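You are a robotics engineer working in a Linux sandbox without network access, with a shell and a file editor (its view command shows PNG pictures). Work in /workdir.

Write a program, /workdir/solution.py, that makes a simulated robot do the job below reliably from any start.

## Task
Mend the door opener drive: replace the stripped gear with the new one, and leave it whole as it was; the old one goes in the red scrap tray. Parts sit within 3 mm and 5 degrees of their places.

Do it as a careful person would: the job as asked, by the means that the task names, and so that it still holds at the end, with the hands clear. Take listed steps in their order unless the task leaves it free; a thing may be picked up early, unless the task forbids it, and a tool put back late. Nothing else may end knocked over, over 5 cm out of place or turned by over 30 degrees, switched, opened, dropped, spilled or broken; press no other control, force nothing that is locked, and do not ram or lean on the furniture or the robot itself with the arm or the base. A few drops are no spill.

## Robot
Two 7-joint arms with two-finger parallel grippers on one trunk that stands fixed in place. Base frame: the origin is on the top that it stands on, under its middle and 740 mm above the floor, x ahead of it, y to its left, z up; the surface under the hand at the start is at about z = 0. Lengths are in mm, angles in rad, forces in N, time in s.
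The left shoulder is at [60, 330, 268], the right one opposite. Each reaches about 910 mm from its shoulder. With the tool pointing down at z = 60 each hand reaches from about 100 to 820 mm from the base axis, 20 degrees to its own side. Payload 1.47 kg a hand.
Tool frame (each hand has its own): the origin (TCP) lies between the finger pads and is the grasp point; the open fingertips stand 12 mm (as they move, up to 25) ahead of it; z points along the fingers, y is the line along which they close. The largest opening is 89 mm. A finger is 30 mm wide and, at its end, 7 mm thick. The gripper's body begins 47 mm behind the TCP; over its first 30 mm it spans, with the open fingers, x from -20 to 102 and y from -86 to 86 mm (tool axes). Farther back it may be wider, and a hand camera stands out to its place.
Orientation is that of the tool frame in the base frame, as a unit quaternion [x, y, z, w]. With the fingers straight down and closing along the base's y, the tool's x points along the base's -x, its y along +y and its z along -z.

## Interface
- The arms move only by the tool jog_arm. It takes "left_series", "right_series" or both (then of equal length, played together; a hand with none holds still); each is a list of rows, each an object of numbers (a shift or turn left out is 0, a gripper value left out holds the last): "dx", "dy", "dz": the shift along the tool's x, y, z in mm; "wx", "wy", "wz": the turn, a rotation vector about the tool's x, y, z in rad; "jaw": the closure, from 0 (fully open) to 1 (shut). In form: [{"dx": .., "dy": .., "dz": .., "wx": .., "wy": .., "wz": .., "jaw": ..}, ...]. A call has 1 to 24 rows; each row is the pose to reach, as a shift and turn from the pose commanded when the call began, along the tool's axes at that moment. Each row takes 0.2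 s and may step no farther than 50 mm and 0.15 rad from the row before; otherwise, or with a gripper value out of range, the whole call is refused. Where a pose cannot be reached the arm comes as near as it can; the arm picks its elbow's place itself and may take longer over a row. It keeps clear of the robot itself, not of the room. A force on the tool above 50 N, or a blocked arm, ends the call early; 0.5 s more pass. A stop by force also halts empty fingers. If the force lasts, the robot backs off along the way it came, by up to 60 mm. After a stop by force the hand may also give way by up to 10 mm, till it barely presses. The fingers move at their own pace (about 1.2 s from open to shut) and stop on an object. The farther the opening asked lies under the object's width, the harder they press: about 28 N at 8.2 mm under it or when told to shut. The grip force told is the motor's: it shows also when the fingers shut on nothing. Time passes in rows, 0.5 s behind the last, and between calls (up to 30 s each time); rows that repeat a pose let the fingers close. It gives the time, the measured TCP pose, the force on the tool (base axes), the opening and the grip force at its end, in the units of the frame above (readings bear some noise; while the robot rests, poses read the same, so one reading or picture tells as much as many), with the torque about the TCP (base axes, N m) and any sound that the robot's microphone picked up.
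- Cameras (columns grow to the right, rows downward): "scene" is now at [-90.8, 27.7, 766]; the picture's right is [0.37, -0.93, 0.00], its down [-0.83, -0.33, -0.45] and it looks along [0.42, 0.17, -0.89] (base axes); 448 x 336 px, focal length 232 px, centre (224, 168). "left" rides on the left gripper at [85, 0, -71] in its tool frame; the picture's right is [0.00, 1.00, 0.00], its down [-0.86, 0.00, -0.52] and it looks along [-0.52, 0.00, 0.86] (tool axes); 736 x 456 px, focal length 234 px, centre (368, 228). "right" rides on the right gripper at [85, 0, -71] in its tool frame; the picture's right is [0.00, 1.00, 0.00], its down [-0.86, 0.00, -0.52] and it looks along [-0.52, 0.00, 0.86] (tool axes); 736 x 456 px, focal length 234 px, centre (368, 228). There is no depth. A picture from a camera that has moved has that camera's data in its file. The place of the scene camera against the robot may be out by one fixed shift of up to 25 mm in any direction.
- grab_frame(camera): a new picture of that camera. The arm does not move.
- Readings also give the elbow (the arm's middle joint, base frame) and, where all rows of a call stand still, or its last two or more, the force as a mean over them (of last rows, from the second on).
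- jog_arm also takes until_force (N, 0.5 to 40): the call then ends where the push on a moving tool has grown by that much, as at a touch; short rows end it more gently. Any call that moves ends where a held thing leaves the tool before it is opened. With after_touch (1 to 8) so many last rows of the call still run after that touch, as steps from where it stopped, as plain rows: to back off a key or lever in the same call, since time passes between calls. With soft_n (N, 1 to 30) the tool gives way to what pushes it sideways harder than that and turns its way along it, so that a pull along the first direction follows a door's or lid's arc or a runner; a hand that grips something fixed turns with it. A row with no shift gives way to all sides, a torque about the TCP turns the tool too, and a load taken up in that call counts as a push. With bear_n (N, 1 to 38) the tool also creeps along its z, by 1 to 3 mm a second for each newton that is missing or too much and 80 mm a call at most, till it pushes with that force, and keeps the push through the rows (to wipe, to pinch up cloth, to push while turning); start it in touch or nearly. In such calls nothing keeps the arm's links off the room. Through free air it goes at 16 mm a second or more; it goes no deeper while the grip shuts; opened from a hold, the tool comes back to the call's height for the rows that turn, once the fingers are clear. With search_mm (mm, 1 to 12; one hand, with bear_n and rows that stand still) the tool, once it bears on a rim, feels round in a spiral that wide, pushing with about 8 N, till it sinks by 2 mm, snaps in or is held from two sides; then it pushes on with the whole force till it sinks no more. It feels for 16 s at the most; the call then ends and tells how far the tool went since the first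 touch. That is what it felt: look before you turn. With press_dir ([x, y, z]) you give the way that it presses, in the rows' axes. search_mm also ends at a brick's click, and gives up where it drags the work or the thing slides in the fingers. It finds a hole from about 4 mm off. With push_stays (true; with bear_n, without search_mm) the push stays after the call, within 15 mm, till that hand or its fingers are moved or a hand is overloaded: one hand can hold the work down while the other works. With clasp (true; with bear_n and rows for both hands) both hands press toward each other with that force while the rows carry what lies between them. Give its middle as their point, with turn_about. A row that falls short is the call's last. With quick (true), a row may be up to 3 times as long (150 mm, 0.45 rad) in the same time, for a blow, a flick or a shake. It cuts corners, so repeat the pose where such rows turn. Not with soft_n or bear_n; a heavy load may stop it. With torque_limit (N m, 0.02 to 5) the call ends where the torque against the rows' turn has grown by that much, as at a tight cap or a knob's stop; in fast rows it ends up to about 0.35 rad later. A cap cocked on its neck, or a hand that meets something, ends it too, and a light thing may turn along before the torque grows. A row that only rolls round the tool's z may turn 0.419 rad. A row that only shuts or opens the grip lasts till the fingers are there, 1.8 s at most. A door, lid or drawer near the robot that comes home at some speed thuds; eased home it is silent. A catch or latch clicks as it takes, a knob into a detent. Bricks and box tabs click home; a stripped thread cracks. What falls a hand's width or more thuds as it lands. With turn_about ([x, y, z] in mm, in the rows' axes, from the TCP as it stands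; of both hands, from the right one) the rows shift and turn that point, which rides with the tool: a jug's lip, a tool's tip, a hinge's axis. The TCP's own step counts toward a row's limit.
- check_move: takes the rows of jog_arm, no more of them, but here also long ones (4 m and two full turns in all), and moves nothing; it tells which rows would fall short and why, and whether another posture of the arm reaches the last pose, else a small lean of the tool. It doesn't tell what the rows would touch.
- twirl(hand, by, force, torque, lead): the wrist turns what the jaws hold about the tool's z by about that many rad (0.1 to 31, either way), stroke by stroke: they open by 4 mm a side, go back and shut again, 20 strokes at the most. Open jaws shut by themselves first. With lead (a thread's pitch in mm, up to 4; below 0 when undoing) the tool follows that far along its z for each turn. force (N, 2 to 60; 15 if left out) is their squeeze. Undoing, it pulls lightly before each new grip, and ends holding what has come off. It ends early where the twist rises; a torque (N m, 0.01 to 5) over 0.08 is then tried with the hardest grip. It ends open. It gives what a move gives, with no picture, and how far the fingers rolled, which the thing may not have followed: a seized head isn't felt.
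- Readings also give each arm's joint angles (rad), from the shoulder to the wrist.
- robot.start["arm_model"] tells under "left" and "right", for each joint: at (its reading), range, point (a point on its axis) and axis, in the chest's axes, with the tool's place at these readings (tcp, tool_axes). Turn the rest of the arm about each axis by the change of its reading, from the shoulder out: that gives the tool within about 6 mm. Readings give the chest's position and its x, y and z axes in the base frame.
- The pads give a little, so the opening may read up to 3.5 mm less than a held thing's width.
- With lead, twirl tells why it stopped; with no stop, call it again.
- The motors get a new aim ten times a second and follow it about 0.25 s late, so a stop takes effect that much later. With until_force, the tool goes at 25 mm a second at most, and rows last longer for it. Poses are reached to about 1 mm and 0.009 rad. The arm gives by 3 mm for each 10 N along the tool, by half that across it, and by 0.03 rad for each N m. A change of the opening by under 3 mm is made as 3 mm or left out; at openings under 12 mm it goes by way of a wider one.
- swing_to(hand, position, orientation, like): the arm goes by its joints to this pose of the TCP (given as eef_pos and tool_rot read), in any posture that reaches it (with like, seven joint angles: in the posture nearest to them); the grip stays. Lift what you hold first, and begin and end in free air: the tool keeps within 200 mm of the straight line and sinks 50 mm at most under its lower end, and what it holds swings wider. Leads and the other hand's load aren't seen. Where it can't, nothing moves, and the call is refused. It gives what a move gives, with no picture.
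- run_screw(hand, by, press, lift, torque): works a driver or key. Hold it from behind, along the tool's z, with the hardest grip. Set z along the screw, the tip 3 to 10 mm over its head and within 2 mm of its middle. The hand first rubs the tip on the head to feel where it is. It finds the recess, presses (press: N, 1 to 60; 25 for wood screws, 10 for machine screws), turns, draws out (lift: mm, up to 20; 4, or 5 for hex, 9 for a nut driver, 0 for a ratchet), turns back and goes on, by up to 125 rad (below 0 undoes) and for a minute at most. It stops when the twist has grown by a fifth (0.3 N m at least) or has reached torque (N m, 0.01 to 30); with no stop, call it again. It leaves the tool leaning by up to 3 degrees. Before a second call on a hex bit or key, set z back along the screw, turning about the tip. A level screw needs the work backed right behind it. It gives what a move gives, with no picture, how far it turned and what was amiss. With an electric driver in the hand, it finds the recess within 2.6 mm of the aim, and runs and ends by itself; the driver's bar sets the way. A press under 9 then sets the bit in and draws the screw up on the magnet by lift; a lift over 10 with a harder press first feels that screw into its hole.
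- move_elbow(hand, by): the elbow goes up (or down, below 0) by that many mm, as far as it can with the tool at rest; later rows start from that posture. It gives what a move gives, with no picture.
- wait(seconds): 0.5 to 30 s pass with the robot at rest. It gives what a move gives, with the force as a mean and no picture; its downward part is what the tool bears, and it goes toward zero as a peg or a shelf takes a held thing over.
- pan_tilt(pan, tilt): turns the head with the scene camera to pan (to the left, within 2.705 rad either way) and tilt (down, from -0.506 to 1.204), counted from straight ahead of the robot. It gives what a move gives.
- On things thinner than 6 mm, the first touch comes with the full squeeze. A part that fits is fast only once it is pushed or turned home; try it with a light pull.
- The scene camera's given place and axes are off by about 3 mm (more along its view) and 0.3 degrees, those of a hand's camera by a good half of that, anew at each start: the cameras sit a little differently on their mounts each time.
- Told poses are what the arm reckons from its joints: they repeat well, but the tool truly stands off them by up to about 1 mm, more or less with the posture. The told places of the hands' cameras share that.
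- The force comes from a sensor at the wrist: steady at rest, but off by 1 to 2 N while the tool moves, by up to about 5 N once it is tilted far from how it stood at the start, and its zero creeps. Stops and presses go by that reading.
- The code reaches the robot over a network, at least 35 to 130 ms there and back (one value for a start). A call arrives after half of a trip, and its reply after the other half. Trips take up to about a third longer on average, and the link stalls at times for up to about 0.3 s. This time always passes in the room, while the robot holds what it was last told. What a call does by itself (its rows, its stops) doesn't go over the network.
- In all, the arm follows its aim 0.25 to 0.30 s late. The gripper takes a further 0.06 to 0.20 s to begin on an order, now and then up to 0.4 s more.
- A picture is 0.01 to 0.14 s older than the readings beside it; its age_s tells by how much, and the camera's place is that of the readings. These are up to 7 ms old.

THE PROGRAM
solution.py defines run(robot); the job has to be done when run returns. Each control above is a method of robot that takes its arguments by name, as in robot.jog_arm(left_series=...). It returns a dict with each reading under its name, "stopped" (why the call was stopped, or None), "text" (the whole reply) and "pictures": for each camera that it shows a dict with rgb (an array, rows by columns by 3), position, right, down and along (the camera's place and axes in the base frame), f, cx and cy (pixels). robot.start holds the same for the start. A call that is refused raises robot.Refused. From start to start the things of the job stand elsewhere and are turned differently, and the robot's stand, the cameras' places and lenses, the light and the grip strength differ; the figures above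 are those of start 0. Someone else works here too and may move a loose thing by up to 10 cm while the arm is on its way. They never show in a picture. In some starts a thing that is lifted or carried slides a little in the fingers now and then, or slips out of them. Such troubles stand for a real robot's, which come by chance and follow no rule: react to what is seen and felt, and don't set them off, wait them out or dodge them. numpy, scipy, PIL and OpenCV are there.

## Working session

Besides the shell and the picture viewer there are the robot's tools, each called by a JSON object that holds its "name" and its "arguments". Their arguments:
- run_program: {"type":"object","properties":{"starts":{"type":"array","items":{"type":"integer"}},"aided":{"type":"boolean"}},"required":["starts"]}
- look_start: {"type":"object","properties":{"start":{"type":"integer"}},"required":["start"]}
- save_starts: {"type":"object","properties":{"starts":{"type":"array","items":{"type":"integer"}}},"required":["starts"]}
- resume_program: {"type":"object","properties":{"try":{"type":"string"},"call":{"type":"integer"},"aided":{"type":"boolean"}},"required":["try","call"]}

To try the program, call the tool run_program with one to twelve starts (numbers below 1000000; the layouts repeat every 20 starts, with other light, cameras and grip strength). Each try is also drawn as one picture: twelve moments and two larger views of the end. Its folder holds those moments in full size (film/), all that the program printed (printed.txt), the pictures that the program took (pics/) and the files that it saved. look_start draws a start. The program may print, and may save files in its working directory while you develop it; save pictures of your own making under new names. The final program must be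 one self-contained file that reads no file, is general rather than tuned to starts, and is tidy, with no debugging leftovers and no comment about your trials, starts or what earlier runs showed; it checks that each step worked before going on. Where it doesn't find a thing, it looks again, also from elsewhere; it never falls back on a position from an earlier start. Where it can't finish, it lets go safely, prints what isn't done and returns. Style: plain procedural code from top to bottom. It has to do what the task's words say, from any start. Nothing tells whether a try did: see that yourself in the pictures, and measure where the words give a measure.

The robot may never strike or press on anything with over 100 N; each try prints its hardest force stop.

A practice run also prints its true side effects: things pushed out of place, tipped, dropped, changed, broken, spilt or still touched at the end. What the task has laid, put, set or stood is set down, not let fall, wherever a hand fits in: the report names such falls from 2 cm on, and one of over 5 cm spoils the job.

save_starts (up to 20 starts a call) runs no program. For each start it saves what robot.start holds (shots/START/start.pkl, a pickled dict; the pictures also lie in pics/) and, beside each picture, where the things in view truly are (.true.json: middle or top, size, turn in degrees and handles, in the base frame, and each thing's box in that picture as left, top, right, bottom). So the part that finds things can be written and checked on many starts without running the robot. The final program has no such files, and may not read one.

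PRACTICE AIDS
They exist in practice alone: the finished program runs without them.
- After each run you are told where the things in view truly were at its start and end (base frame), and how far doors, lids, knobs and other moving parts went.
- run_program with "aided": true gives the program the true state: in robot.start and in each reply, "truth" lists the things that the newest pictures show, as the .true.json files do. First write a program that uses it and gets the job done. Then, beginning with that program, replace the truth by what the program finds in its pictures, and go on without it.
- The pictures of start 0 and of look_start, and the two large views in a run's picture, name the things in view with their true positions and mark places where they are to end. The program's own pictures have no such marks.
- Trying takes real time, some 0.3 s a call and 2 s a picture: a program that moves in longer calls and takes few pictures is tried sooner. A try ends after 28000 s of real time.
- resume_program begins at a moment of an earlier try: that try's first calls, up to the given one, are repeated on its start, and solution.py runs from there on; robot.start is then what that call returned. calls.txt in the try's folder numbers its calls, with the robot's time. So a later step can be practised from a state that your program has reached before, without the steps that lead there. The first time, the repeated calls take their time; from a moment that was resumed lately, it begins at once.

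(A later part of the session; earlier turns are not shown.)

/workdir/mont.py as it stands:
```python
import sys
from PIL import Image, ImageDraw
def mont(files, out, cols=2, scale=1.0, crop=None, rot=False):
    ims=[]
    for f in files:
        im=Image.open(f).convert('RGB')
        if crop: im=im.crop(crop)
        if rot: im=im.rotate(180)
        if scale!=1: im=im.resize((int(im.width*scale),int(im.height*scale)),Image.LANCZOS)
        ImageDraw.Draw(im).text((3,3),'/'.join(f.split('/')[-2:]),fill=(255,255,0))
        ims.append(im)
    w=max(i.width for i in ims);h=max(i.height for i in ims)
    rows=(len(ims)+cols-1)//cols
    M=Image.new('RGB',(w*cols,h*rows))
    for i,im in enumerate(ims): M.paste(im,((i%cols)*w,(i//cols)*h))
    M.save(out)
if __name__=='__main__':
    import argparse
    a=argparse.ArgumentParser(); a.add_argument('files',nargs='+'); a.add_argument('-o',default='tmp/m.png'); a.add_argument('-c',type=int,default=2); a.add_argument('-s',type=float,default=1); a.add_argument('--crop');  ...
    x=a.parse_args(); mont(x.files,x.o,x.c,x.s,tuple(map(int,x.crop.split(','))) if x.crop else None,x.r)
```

{"name": "run_program", "arguments": {"starts": [0], "aided": true}}

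```text
start 0: the program ran to its end; ended at 54 s after 50 calls; force stops 0; side effects: none; picture: runs/003_start0/film.png
truly, at the start (base frame, mm): new gear middle [361.0, 436.0, 15.0], turned 72.0 degrees; blue limit pinion middle [380.0, 250.0, 82.0], turned -90.0 degrees; bearing bridge middle [380.0, 250.0, 75.0], turned -90.0 degrees; red shaft cap middle [380.0, 250.0, 97.0], turned -90.0 degrees; stripped gear middle [380.0, 250.0, 37.0], turned -90.0 degrees; scrap tray top [261.0, -35.0, 4.0], turned -121.0 degrees; red scrap tray middle [261.0, -35.0, 13.0], turned -121.0 degrees; leaflet middle [641.0, 255.0, 133.0], turned -93.0 degrees
truly, at the end (base frame, mm): new gear middle [361.0, 436.0, 15.0], turned 72.0 degrees; bronze thrust collar middle [380.0, 250.0, 58.0], turned -90.0 degrees; blue limit pinion middle [380.0, 250.0, 82.0], turned -90.0 degrees; bearing bridge middle [380.0, 250.0, 75.0], turned -90.0 degrees; red shaft cap middle [380.0, 250.0, 97.0], turned -90.0 degrees; stripped gear middle [380.0, 250.0, 37.0], turned -90.0 degrees; scrap tray top [261.0, -35.0, 4.0], turned -121.0 degrees; red scrap tray middle [261.0, -35.0, 13.0], turned -121.0 degrees; leaflet middle [641.0, 255.0, 133.0], turned -93.0 degrees
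, -0.1, 0.0] T [0.01, 0.05, 0.0] w 44.9 0.0 STOP: None {}
jaw 0.6 t 34.7 [249.9, 250.0, 35.0] [ 0.     -0.0028 -0.    ] F [0.3, -0.1, 0.0] T [0.0, 0.04, 0.0] w 36.0 0.1 STOP: None {}
touch t 37.1 [250.8, 250.2, 24.8] [ 0.     -0.0028 -0.    ] F [0.3, 0.0, 0.2] T [-0.01, 0.04, 0.0] w 36.0 0.1 STOP: stopped in row 9 (left hand): the force on the tool changed by as much as was asked; the commanded pose now lies on the row's line, as far along as the tool got {}
wait t 38.2 [250.7, 250.2, 24.7] [ 0.     -0.0028 -0.    ] F [0.2, 0.1, 0.2] T [-0.02, 0.02, 0.0] w 36.0 0.1 STOP: None {}
 t 38.9 [248.9, 249.2, 34.8] [ 0.0042  0.0042 -0.    ] F [0.5, 0.0, -0.1] T [0.0, 0.07, 0.01] w 36.0 0.1 STOP: None {}
jaw 0.7 t 39.9 [248.8, 249.3, 34.6] [ 0.0057  0.0057 -0.    ] F [0.4, 0.0, 0.0] T [-0.01, 0.07, 0.0] w 26.8 0.0 STOP: None {}
touch t 42.2 [249.8, 249.6, 25.3] [ 0.0057  0.0057 -0.    ] F [0.3, 0.2, 0.0] T [-0.03, 0.04, 0.0] w 26.8 0.1 STOP: stopped in row 8 (left hand): the force on the tool changed by as much as was asked; the commanded pose now lies on the row's line, as far along as the tool got {}
wait t 43.2 [249.9, 249.5, 25.3] [ 0.0057  0.0057 -0.    ] F [0.3, 0.3, 0.3] T [-0.05, 0.04, 0.0] w 26.8 0.1 STOP: None {}
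 t 44.0 [249.5, 250.0, 31.6] [-0.0042  0.0014 -0.    ] F [0.3, 0.1, 0.2] T [-0.02, 0.04, -0.01] w 26.8 0.0 STOP: None {}
jaw 0.8 t 45.2 [249.5, 250.0, 31.5] [-0.0042  0.0014 -0.    ] F [0.2, 0.1, 0.1] T [-0.02, 0.03, 0.0] w 17.9 0.0 STOP: None {}
touch t 46.6 [249.5, 249.8, 30.1] [-0.0042  0.0014 -0.    ] F [0.2, 0.2, 0.1] T [-0.04, 0.03, 0.0] w 17.9 0.0 STOP: None {}
wait t 47.6 [249.5, 249.8, 30.1] [-0.0042  0.0014 -0.    ] F [0.2, 0.2, 0.1] T [-0.04, 0.02, 0.0] w 17.9 0.0 STOP: None {}
 t 48.4 [250.0, 250.2, 34.9] [ 0.     -0.0057 -0.    ] F [0.3, 0.3, -0.1] T [-0.05, 0.05, 0.0] w 17.9 0.2 STOP: None {}
jaw 1.0 t 49.6 [249.9, 250.3, 34.8] [ 0.     -0.0057 -0.    ] F [0.3, 0.2, 0.0] T [-0.04, 0.05, 0.0] w 0.0 23.3 STOP: None {}
touch t 52.0 [250.5, 250.1, 24.7] [ 0.     -0.0057 -0.    ] F [0.4, -0.1, 0.8] T [0.02, 0.11, -0.01] w 0.0 22.8 STOP: stopped in row 9 (left hand): the force on the tool changed by as much as was asked; the commanded pose now lies on the row's line, as far along as the tool got {}
wait t 53.0 [250.5, 250.1, 24.7] [ 0.     -0.0057 -0.    ] F [0.7, -0.1, 0.6] T [0.01, 0.09, 0.0] w 0.0 22.7 STOP: None {}
 t 54.4 [249.2, 250.2, 199.4] [ 0.0014 -0.0014  0.0028] F [0.4, -0.2, -0.1] T [0.02, 0.05, 0.0] w 84.8 0.1 STOP: None {}
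```

```bash
cd /workdir; cat runs/003_start0/printed.txt | head -30
```

```text
 t 3.2 [379.5, 249.6, 200.0] [0.0057 0.0028 0.0028] F [0.8, 0.0, 0.2] T [-0.02, 0.12, 0.0] w 88.8 0.0 STOP: None {}
 t 4.5 [251.2, 250.5, 99.5] [-0.0071 -0.0071 -0.0028] F [0.3, 0.3, 0.4] T [-0.04, 0.06, -0.01] w 88.8 0.1 STOP: None {}
again t 5.3 [248.9, 250.2, 100.2] [ 0.0014  0.0014 -0.0028] F [0.0, 0.0, 0.1] T [0.01, 0.0, -0.01] w 88.8 0.0 STOP: None {}
again t 6.1 [250.7, 249.5, 100.1] [0.0014 0.0014 0.0057] F [0.5, 0.0, 0.1] T [-0.01, 0.08, 0.01] w 88.8 0.1 STOP: None {}
again t 6.9 [249.3, 250.0, 100.2] [ 0.0014  0.0014 -0.0028] F [0.3, 0.2, 0.1] T [-0.04, 0.05, 0.0] w 88.8 0.0 STOP: None {}
step 0.2 t 7.6 [250.4, 250.6, 100.2] [ 0.0014  0.0014 -0.0028] F [0.3, -0.1, 0.1] T [0.0, 0.04, 0.0] w 88.8 0.2 STOP: None {}
step 0.2 t 8.4 [250.3, 250.5, 100.3] [ 0.0014  0.0014 -0.0028] F [0.1, 0.0, 0.1] T [-0.01, 0.02, 0.0] w 88.8 0.1 STOP: None {}
step 0.2 t 9.2 [250.3, 250.5, 100.2] [ 0.0014  0.0014 -0.0028] F [0.1, 0.0, 0.1] T [-0.01, 0.01, 0.0] w 88.8 0.1 STOP: None {}
step 0.2 t 9.9 [250.3, 250.5, 100.2] [ 0.0014  0.0014 -0.0028] F [0.1, 0.0, 0.0] T [-0.01, 0.01, 0.0] w 88.8 0.0 STOP: None {}
step -0.3 t 10.7 [250.3, 250.5, 100.2] [ 0.0014  0.0014 -0.0028] F [0.1, 0.0, 0.1] T [-0.01, 0.02, 0.0] w 88.8 0.1 STOP: None {}
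step -0.3 t 11.5 [250.3, 250.5, 100.2] [ 0.0014  0.0014 -0.0028] F [0.1, 0.1, 0.1] T [-0.02, 0.02, 0.0] w 88.8 0.0 STOP: None {}
step 1 t 12.2 [251.2, 251.1, 100.1] [ 0.0014  0.0014 -0.0028] F [0.0, -0.1, -0.1] T [0.01, 0.0, 0.0] w 88.8 0.0 STOP: None {}
step -1 t 13.0 [250.3, 250.7, 100.2] [ 0.0014  0.0014 -0.0028] F [0.2, 0.1, 0.0] T [-0.02, 0.03, 0.0] w 88.8 0.0 STOP: None {}
wait t 14.5 [250.4, 250.7, 100.2] [ 0.0014  0.0014 -0.0028] F [0.1, 0.0, 0.0] T [-0.01, 0.02, 0.0] w 88.8 0.1 STOP: None {}
 t 15.8 [249.0, 249.4, 34.9] [-0.      0.0028 -0.0028] F [0.3, 0.5, 0.0] T [-0.09, 0.05, 0.0] w 88.8 0.1 STOP: None {}
jaw 0 t 16.6 [249.1, 248.9, 34.6] [-0.0014 -0.0014 -0.0014] F [0.4, 0.5, 0.2] T [-0.07, 0.06, 0.0] w 88.8 0.2 STOP: None {}
touch t 20.5 [248.8, 249.3, 12.5] [-0.0014 -0.0014 -0.0014] F [0.6, 0.6, 0.8] T [-0.06, 0.07, -0.01] w 88.8 0.0 STOP: stopped in row 17 (left hand): the force on the tool changed by as much as was asked; the commanded pose now lies on the row's line, as far along as the tool got {}
t: 20.5
left_eef_pos: [248.8, 249.3, 12.5]
left_tool_rot: [0.708, 0.707, 0.0, 0.001]
left_wrist_force: [0.6, 0.6, 0.8]
left_torque: [-0.06, 0.07, -0.01]
left_grip_width: 88.8
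left_finger_force: 0.0
left_joint angles: [0.157, -0.353, 0.435, 3.159, 0.457, 0.335, 1.702]
left_elbow: [1.0, 317.0, 559.0]
right_eef_pos: [462.4, 6.5, 344.8]
right_tool_rot: [-0.001, 1.0, -0.001, 0.0]
right_wrist_force: [0.0, -0.2, -0.2]
right_torque: [0.02, 0.0, 0.0]
```

```bash
cd /workdir; grep -E "^(touch|jaw|wait| t)" runs/003_start0/printed.txt | cut -c1-170; python3 mont.py runs/003_start0/j{0,5,7,10}.png -o tmp/m.png -r
```

```text
 t 3.2 [379.5, 249.6, 200.0] [0.0057 0.0028 0.0028] F [0.8, 0.0, 0.2] T [-0.02, 0.12, 0.0] w 88.8 0.0 STOP: None {}
 t 4.5 [251.2, 250.5, 99.5] [-0.0071 -0.0071 -0.0028] F [0.3, 0.3, 0.4] T [-0.04, 0.06, -0.01] w 88.8 0.1 STOP: None {}
wait t 14.5 [250.4, 250.7, 100.2] [ 0.0014  0.0014 -0.0028] F [0.1, 0.0, 0.0] T [-0.01, 0.02, 0.0] w 88.8 0.1 STOP: None {}
 t 15.8 [249.0, 249.4, 34.9] [-0.      0.0028 -0.0028] F [0.3, 0.5, 0.0] T [-0.09, 0.05, 0.0] w 88.8 0.1 STOP: None {}
jaw 0 t 16.6 [249.1, 248.9, 34.6] [-0.0014 -0.0014 -0.0014] F [0.4, 0.5, 0.2] T [-0.07, 0.06, 0.0] w 88.8 0.2 STOP: None {}
touch t 20.5 [248.8, 249.3, 12.5] [-0.0014 -0.0014 -0.0014] F [0.6, 0.6, 0.8] T [-0.06, 0.07, -0.01] w 88.8 0.0 STOP: stopped in row 17 (left hand): the force on the tool
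wait t 21.5 [248.8, 249.3, 12.5] [-0.0014 -0.0014 -0.0014] F [0.1, 0.4, 0.4] T [-0.05, 0.04, 0.01] w 88.8 0.1 STOP: None {}
 t 22.3 [250.3, 250.4, 34.8] [-0.0028 -0.0028 -0.0014] F [0.4, 0.0, 0.0] T [0.01, 0.06, 0.0] w 88.8 0.0 STOP: None {}
jaw 0.3 t 23.6 [250.6, 250.3, 34.8] [-0.0057  0.0057 -0.0028] F [0.2, 0.1, 0.0] T [-0.01, 0.03, 0.0] w 62.0 0.0 STOP: None {}
touch t 26.5 [250.5, 250.1, 20.9] [-0.0028  0.0028 -0.0028] F [0.3, 0.3, 0.9] T [0.04, 0.0, 0.01] w 62.0 0.6 STOP: stopped in row 11 (left hand): the force on the tool ch
wait t 27.6 [250.5, 250.1, 20.9] [-0.0028  0.0057 -0.    ] F [0.2, 0.4, 1.1] T [0.04, 0.01, 0.02] w 62.0 0.1 STOP: None {}
 t 28.3 [249.4, 250.4, 34.2] [ 0.     -0.0028 -0.0014] F [0.6, 0.1, 0.0] T [-0.02, 0.09, 0.0] w 62.0 0.0 STOP: None {}
jaw 0.5 t 29.5 [249.5, 250.5, 35.3] [ 0.     -0.0028 -0.    ] F [0.5, 0.1, -0.1] T [-0.02, 0.07, 0.0] w 44.9 0.0 STOP: None {}
touch t 31.7 [249.9, 250.1, 26.6] [ 0.     -0.0028 -0.    ] F [0.5, 0.1, 0.3] T [-0.03, 0.06, 0.0] w 44.9 0.1 STOP: None {}
wait t 32.8 [249.9, 250.1, 26.7] [ 0.     -0.0028 -0.    ] F [0.4, 0.2, 0.2] T [-0.04, 0.05, 0.0] w 44.9 0.0 STOP: None {}
 t 33.5 [250.0, 250.0, 35.1] [ 0.     -0.0057 -0.    ] F [0.4, -0.1, 0.0] T [0.01, 0.05, 0.0] w 44.9 0.0 STOP: None {}
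jaw 0.6 t 34.7 [249.9, 250.0, 35.0] [ 0.     -0.0028 -0.    ] F [0.3, -0.1, 0.0] T [0.0, 0.04, 0.0] w 36.0 0.1 STOP: None {}
touch t 37.1 [250.8, 250.2, 24.8] [ 0.     -0.0028 -0.    ] F [0.3, 0.0, 0.2] T [-0.01, 0.04, 0.0] w 36.0 0.1 STOP: stopped in row 9 (left hand): the force on the tool ch
wait t 38.2 [250.7, 250.2, 24.7] [ 0.     -0.0028 -0.    ] F [0.2, 0.1, 0.2] T [-0.02, 0.02, 0.0] w 36.0 0.1 STOP: None {}
 t 38.9 [248.9, 249.2, 34.8] [ 0.0042  0.0042 -0.    ] F [0.5, 0.0, -0.1] T [0.0, 0.07, 0.01] w 36.0 0.1 STOP: None {}
jaw 0.7 t 39.9 [248.8, 249.3, 34.6] [ 0.0057  0.0057 -0.    ] F [0.4, 0.0, 0.0] T [-0.01, 0.07, 0.0] w 26.8 0.0 STOP: None {}
touch t 42.2 [249.8, 249.6, 25.3] [ 0.0057  0.0057 -0.    ] F [0.3, 0.2, 0.0] T [-0.03, 0.04, 0.0] w 26.8 0.1 STOP: stopped in row 8 (left hand): the force on the tool ch
wait t 43.2 [249.9, 249.5, 25.3] [ 0.0057  0.0057 -0.    ] F [0.3, 0.3, 0.3] T [-0.05, 0.04, 0.0] w 26.8 0.1 STOP: None {}
 t 44.0 [249.5, 250.0, 31.6] [-0.0042  0.0014 -0.    ] F [0.3, 0.1, 0.2] T [-0.02, 0.04, -0.01] w 26.8 0.0 STOP: None {}
jaw 0.8 t 45.2 [249.5, 250.0, 31.5] [-0.0042  0.0014 -0.    ] F [0.2, 0.1, 0.1] T [-0.02, 0.03, 0.0] w 17.9 0.0 STOP: None {}
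touch t 46.6 [249.5, 249.8, 30.1] [-0.0042  0.0014 -0.    ] F [0.2, 0.2, 0.1] T [-0.04, 0.03, 0.0] w 17.9 0.0 STOP: None {}
wait t 47.6 [249.5, 249.8, 30.1] [-0.0042  0.0014 -0.    ] F [0.2, 0.2, 0.1] T [-0.04, 0.02, 0.0] w 17.9 0.0 STOP: None {}
 t 48.4 [250.0, 250.2, 34.9] [ 0.     -0.0057 -0.    ] F [0.3, 0.3, -0.1] T [-0.05, 0.05, 0.0] w 17.9 0.2 STOP: None {}
jaw 1.0 t 49.6 [249.9, 250.3, 34.8] [ 0.     -0.0057 -0.    ] F [0.3, 0.2, 0.0] T [-0.04, 0.05, 0.0] w 0.0 23.3 STOP: None {}
touch t 52.0 [250.5, 250.1, 24.7] [ 0.     -0.0057 -0.    ] F [0.4, -0.1, 0.8] T [0.02, 0.11, -0.01] w 0.0 22.8 STOP: stopped in row 9 (left hand): the force on the tool 
wait t 53.0 [250.5, 250.1, 24.7] [ 0.     -0.0057 -0.    ] F [0.7, -0.1, 0.6] T [0.01, 0.09, 0.0] w 0.0 22.7 STOP: None {}
 t 54.4 [249.2, 250.2, 199.4] [ 0.0014 -0.0014  0.0028] F [0.4, -0.2, -0.1] T [0.02, 0.05, 0.0] w 84.8 0.1 STOP: None {}
```

View /workdir/tmp/m.png

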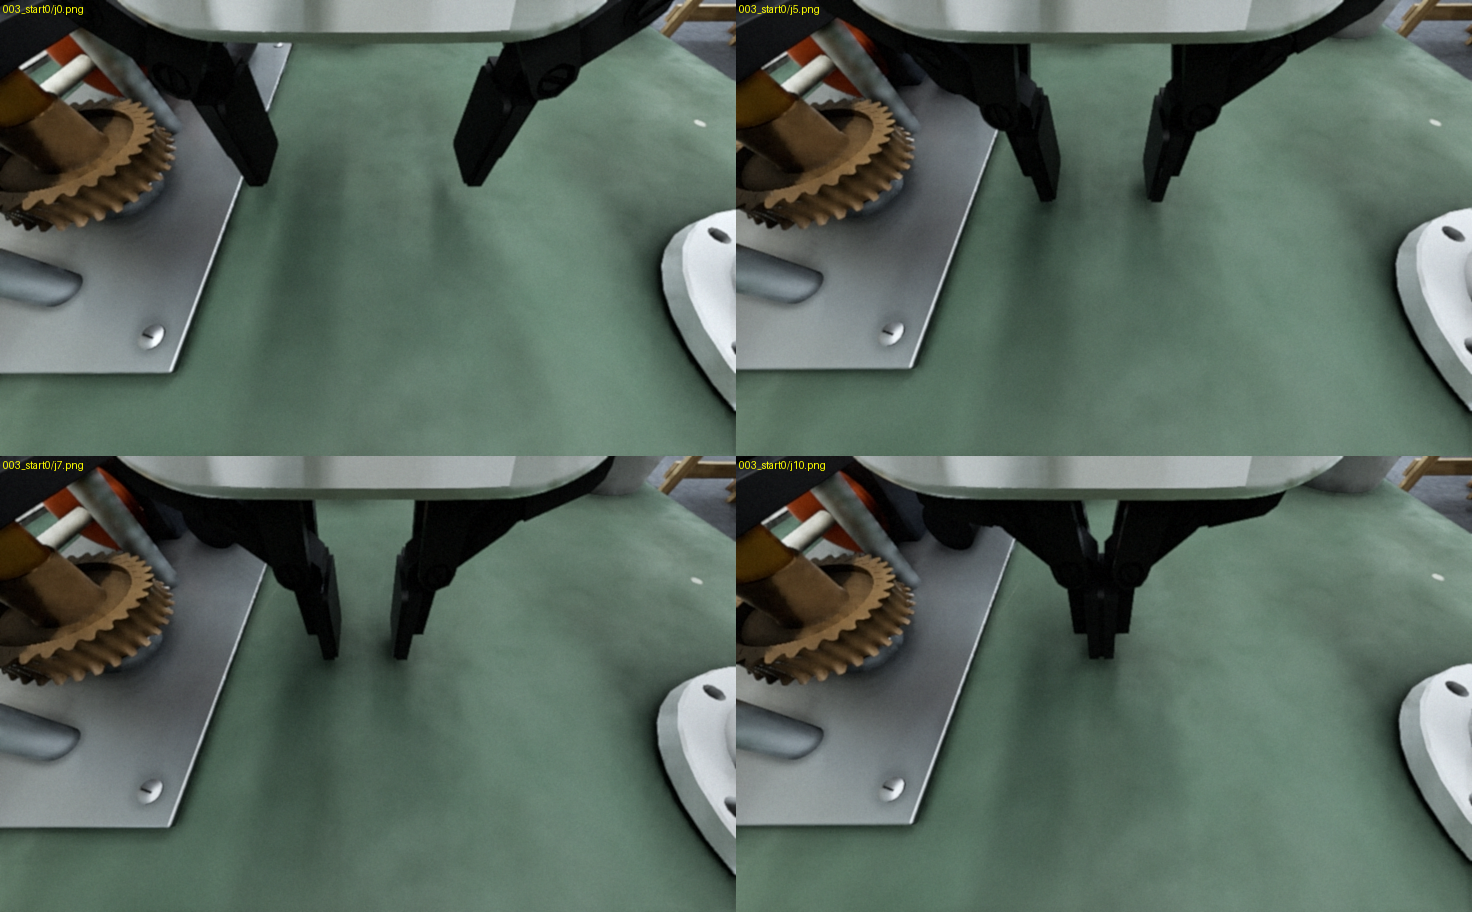

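```bash
cd /workdir; cat > lib.py <<'EOF'
import numpy as np, cv2, pickle
from scipy.spatial.transform import Rotation as Rot

S = {'cmd': {}}
DOWN = np.diag([-1.0, 1.0, -1.0])
np.set_printoptions(suppress=True, precision=2, linewidth=200)

def ori(yaw=0.0, pitch=0.0, roll=0.0):
    return (Rot.from_euler('z', yaw, degrees=True) * Rot.from_euler('y', -pitch, degrees=True) * Rot.from_euler('x', roll, degrees=True)).as_matrix() @ DOWN

def pose(h):
    r = S['last']
    return np.array(r[h + '_eef_pos'], float), Rot.from_quat(r[h + '_tool_rot']).as_matrix()

def note(r):
    S['last'] = r
    return r

def begin(robot):
    S['robot'] = robot; note(robot.start)
    for h in ('left', 'right'): S['cmd'][h] = pose(h)

def move(h, p=None, R=None, jaw=None, step=45.0, hold=0, **kw):
    robot = S['robot']
    for _ in range(8):
        p0, R0 = S['cmd'][h]
        p = p0 if p is None else np.array(p, float); R = R0 if R is None else R
        d = R0.T @ (p - p0); w = Rot.from_matrix(R0.T @ R).as_rotvec()
        n = int(max(1, np.ceil(np.linalg.norm(d) / step), np.ceil(np.linalg.norm(w) / 0.13)))
        ks = (list(range(1, n + 1)) + [n] * hold)[:24]
        rows = [dict(zip(('dx', 'dy', 'dz', 'wx', 'wy', 'wz'), map(float, np.r_[d, w] * k / n))) for k in ks]
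        if jaw is not None:
            for q in rows: q['jaw'] = float(jaw)
        r = note(robot.jog_arm(**{h + '_series': rows}, **kw))
        f = ks[-1] / n
        pc, Rc = p0 + (p - p0) * f, R0 @ Rot.from_rotvec(w * f).as_matrix()
        pm, Rm = pose(h)
        if 'bear_n' in kw or 'soft_n' in kw: pc = pm
        elif r['stopped']:
            u = (p - p0) / max(1e-6, np.linalg.norm(p - p0)); pc = p0 + u * (u @ (pm - p0))
        S['cmd'][h] = (pc, Rc)
        if f == 1 or r['stopped']: break
    return r

def jaw_for(w): return 1 - w / 89.3

def brief(r, tag='', h='left'):
    p, R = pose(h); pc, Rc = S['cmd'][h]
    extra = {k: v for k, v in r.items() if not (k.startswith(('left', 'right', 'chest', 'head')) or k in ('t', 'text', 'stopped', 'truth', 'pictures'))}
    print('%-12s' % tag, r['t'], p, 'e', p - pc, Rot.from_matrix(R @ Rc.T).as_rotvec() * 1000, 'F', r[h + '_wrist_force'], 'w', r[h + '_grip_width'], r[h + '_finger_force'], (r['stopped'] or '')[:230], extra or '')
    return r

def snap(cam, name):
    r = S['robot'].grab_frame(camera=cam)
    pic = r['pictures'][cam]
    pickle.dump(dict(pic=pic, truth=r.get('truth'), last={k: v for k, v in S['last'].items() if k != 'pictures'}), open(name + '.pkl', 'wb'))
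    cv2.imwrite(name + '.png', pic['rgb'][:, :, ::-1])
    S['truth'] = truth(r) if r.get('truth') else {}
    return pic

def truth(r):
    t = r.get('truth')
    if isinstance(t, dict): t = t.get('things', t)
    return {x['name']: x for x in t}
EOF
cat > e3.py <<'EOF'
def run(robot):
    begin(robot)
    T = truth(robot.start)
    c = np.array(T['red shaft cap']['centre']); c[2] = 0
    h = 'left'; R = ori(-90)
    Z = lambda z: np.array([0, 0, z])
    brief(move(h, c + Z(200), R))
    parts = [('red shaft cap', 89, 91.5, 21, [270, 60]), ('blue limit pinion', 75, 77, 30, [270, 130]), ('bearing bridge', 65, 66.5, 30, [440, 500]), ('bronze thrust collar', 52, 54, 24, [200, 100]), ('stripped gear', 22, 40.5, 26, [261, -35])]
    for i, (name, foot, tip, w, park) in enumerate(parts):
        print('=====', name)
        brief(move(h, c + Z(160), R, jaw=jaw_for(w + 14), hold=2), 'hover')
        snap(h, 'p%d_a' % i); print(S['truth'].get(name))
        brief(move(h, c + Z(tip + 25), step=15), 'down')
        snap(h, 'p%d_b' % i)
        brief(move(h, jaw=1), 'shut')
        snap(h, 'p%d_c' % i)
        for k in range(1, 8):
            brief(move(h, c + Z(tip + 25 + 2 * k), step=1), 'pull')
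        brief(move(h, c + Z(tip + 25 + 112 - foot), step=5), 'lift')
        snap(h, 'p%d_d' % i); print(S['truth'].get(name))
        q = np.array(park + [0.0])
        brief(move(h, c + Z(170)), 'up')
        brief(move(h, q + Z(170)), 'over')
        brief(move(h, q + Z(tip + 25 - foot + 12)), 'near')
        snap(h, 'p%d_e' % i); print(S['truth'].get(name))
        brief(move(h, q + Z(tip + 25 - foot - 5), step=1.5, until_force=3), 'touch')
        brief(move(h, jaw=jaw_for(w + 14)), 'open')
        brief(move(h, q + Z(80), step=15), 'up')
        snap(h, 'p%d_f' % i); print(S['truth'].get(name))
        brief(move(h, q + Z(170)), 'up')
    brief(move(h, c + Z(160), R, jaw=0, hold=2), 'hover')
    snap(h, 's0')
    brief(move(h, c + Z(130)), 'hover'); snap(h, 's1')
    brief(move(h, c + [0, 60, 130]), 'hover'); snap(h, 's2')
    brief(move(h, c + [0, -85, 130]), 'hover'); snap(h, 's3')
    brief(move(h, c + Z(160)), 'hover')
EOF
cat lib.py e3.py > solution.py
```

```text
(no output)
```

{"name": "run_program", "arguments": {"starts": [0], "aided": true}}

```text
start 0: the program ran to its end; ended at 134 s after 130 calls; force stops 1, the hardest at 145 N; side effects: none; picture: runs/004_start0/film.png
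truly, at the start (base frame, mm): new gear middle [361.0, 436.0, 15.0], turned 72.0 degrees; blue limit pinion middle [380.0, 250.0, 82.0], turned -90.0 degrees; bearing bridge middle [380.0, 250.0, 75.0], turned -90.0 degrees; red shaft cap middle [380.0, 250.0, 97.0], turned -90.0 degrees; stripped gear middle [380.0, 250.0, 37.0], turned -90.0 degrees; scrap tray top [261.0, -35.0, 4.0], turned -121.0 degrees; red scrap tray middle [261.0, -35.0, 13.0], turned -121.0 degrees; leaflet middle [641.0, 255.0, 133.0], turned -93.0 degrees
truly, at the end (base frame, mm): new gear middle [361.0, 436.0, 15.0], turned 72.0 degrees; bronze thrust collar middle [199.0, 100.0, 6.0], turned -90.0 degrees; blue limit pinion middle [270.0, 131.0, 7.0], turned -90.0 degrees; bearing bridge middle [439.0, 502.0, 10.0], turned -90.0 degrees; red shaft cap middle [278.0, 74.0, 8.0], turned -90.0 degrees; stripped gear middle [262.0, -33.0, 19.0], turned -90.0 degrees; scrap tray top [264.0, -39.0, 4.0], turned -120.0 degrees; leaflet middle [641.0, 255.0, 133.0], turned -93.0 degrees; red scrap tray middle [264.0, -39.0, 13.0], turned -120.0 degrees
 'size': [71.0, 71.0, 30.0], 'yaw': -90.0, 'tilt': 0, 'foot_top_z': [112.0, 142.0]}
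up           115.4 [381.3 251.8 169.1] e [ 1.3  1.8 -0.9] [11.32  8.49 -0.  ] F [0.6, -0.3, -0.4] w 26.0 27.8  {'stops so far': '1, the hardest at 145 N'}
over         118.2 [263.3 -32.3 167.6] e [ 2.3  2.7 -2.4] [12.73  9.9  -0.  ] F [0.6, 0.0, -0.4] w 26.0 27.9  {'stops so far': '1, the hardest at 145 N'}
near         119.4 [261.8 -31.5  53.8] e [ 0.8  3.5 -1.7] [11.32  8.49 -2.83] F [0.2, 0.1, -0.4] w 26.0 28.1  {'stops so far': '1, the hardest at 145 N'}
{'name': 'stripped gear', 'centre': [262.0, -34.0, 25.0], 'size': [71.0, 71.0, 30.0], 'yaw': -90.0, 'tilt': 0, 'foot_top_z': [10.0, 40.0]}
touch        121.4 [262.1 -30.9  47. ] e [1.1 4.1 0. ] [14.14 11.32 -0.  ] F [0.6, 0.3, 0.3] w 26.0 27.7 stopped in row 7 (left hand): the force on the tool changed by as much as was asked; the commanded pose now lies on the row's line, as far along as the tool got {'stops so far': '1, the hardest at 145 N', 'stopped in row 7 (left hand)': "the force on the tool changed by as much as was asked; the commanded pose now lies on the row's line, as far along as the tool got"}
open         122.5 [262.1 -30.9  46.9] e [ 1.1  4.1 -0.1] [14.14 11.32 -0.  ] F [0.6, 0.3, 0.1] w 40.0 0.1  {'stops so far': '1, the hardest at 145 N'}
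up           123.7 [262.  -31.   80.3] e [1.  4.  0.3] [11.32  8.49 -0.  ] F [0.1, 0.1, 0.1] w 40.0 0.1  {'stops so far': '1, the hardest at 145 N'}
{'name': 'stripped gear', 'centre': [262.0, -33.0, 19.0], 'size': [71.0, 71.0, 30.0], 'yaw': -90.0, 'tilt': 0, 'foot_top_z': [4.0, 34.0]}
up           124.9 [262.8 -32.8 170. ] e [1.8 2.2 0. ] [11.32  8.49 -0.  ] F [0.5, 0.2, -0.4] w 40.0 0.0  {'stops so far': '1, the hardest at 145 N'}
hover        127.3 [381.8 252.9 162.5] e [1.8 2.9 2.5] [14.14 14.14  2.83] F [0.4, -0.1, 0.1] w 88.8 0.0  {'stops so far': '1, the hardest at 145 N'}
hover        128.1 [381.7 253.5 132.4] e [1.7 3.5 2.4] [12.73 15.56  2.83] F [0.2, 0.0, 0.1] w 88.8 0.2  {'stops so far': '1, the hardest at 145 N'}
hover        129.9 [380.9 312.2 132.8] e [0.9 2.2 2.8] [14.14 14.14  2.83] F [0.7, 0.4, 0.0] w 88.8 0.1  {'stops so far': '1, the hardest at 145 N'}
hover        132.1 [381.5 169.1 130.8] e [1.5 4.1 0.8] [14.14 14.14  2.83] F [0.4, 0.0, -0.1] w 88.8 0.0  {'stops so far': '1, the hardest at 145 N'}
hover        134.1 [381.3 251.9 162.7] e [1.3 1.9 2.7] [14.14 14.14 -0.  ] F [0.2, -0.1, -0.1] w 88.8 0.2  {'stops so far': '1, the hardest at 145 N'}
```

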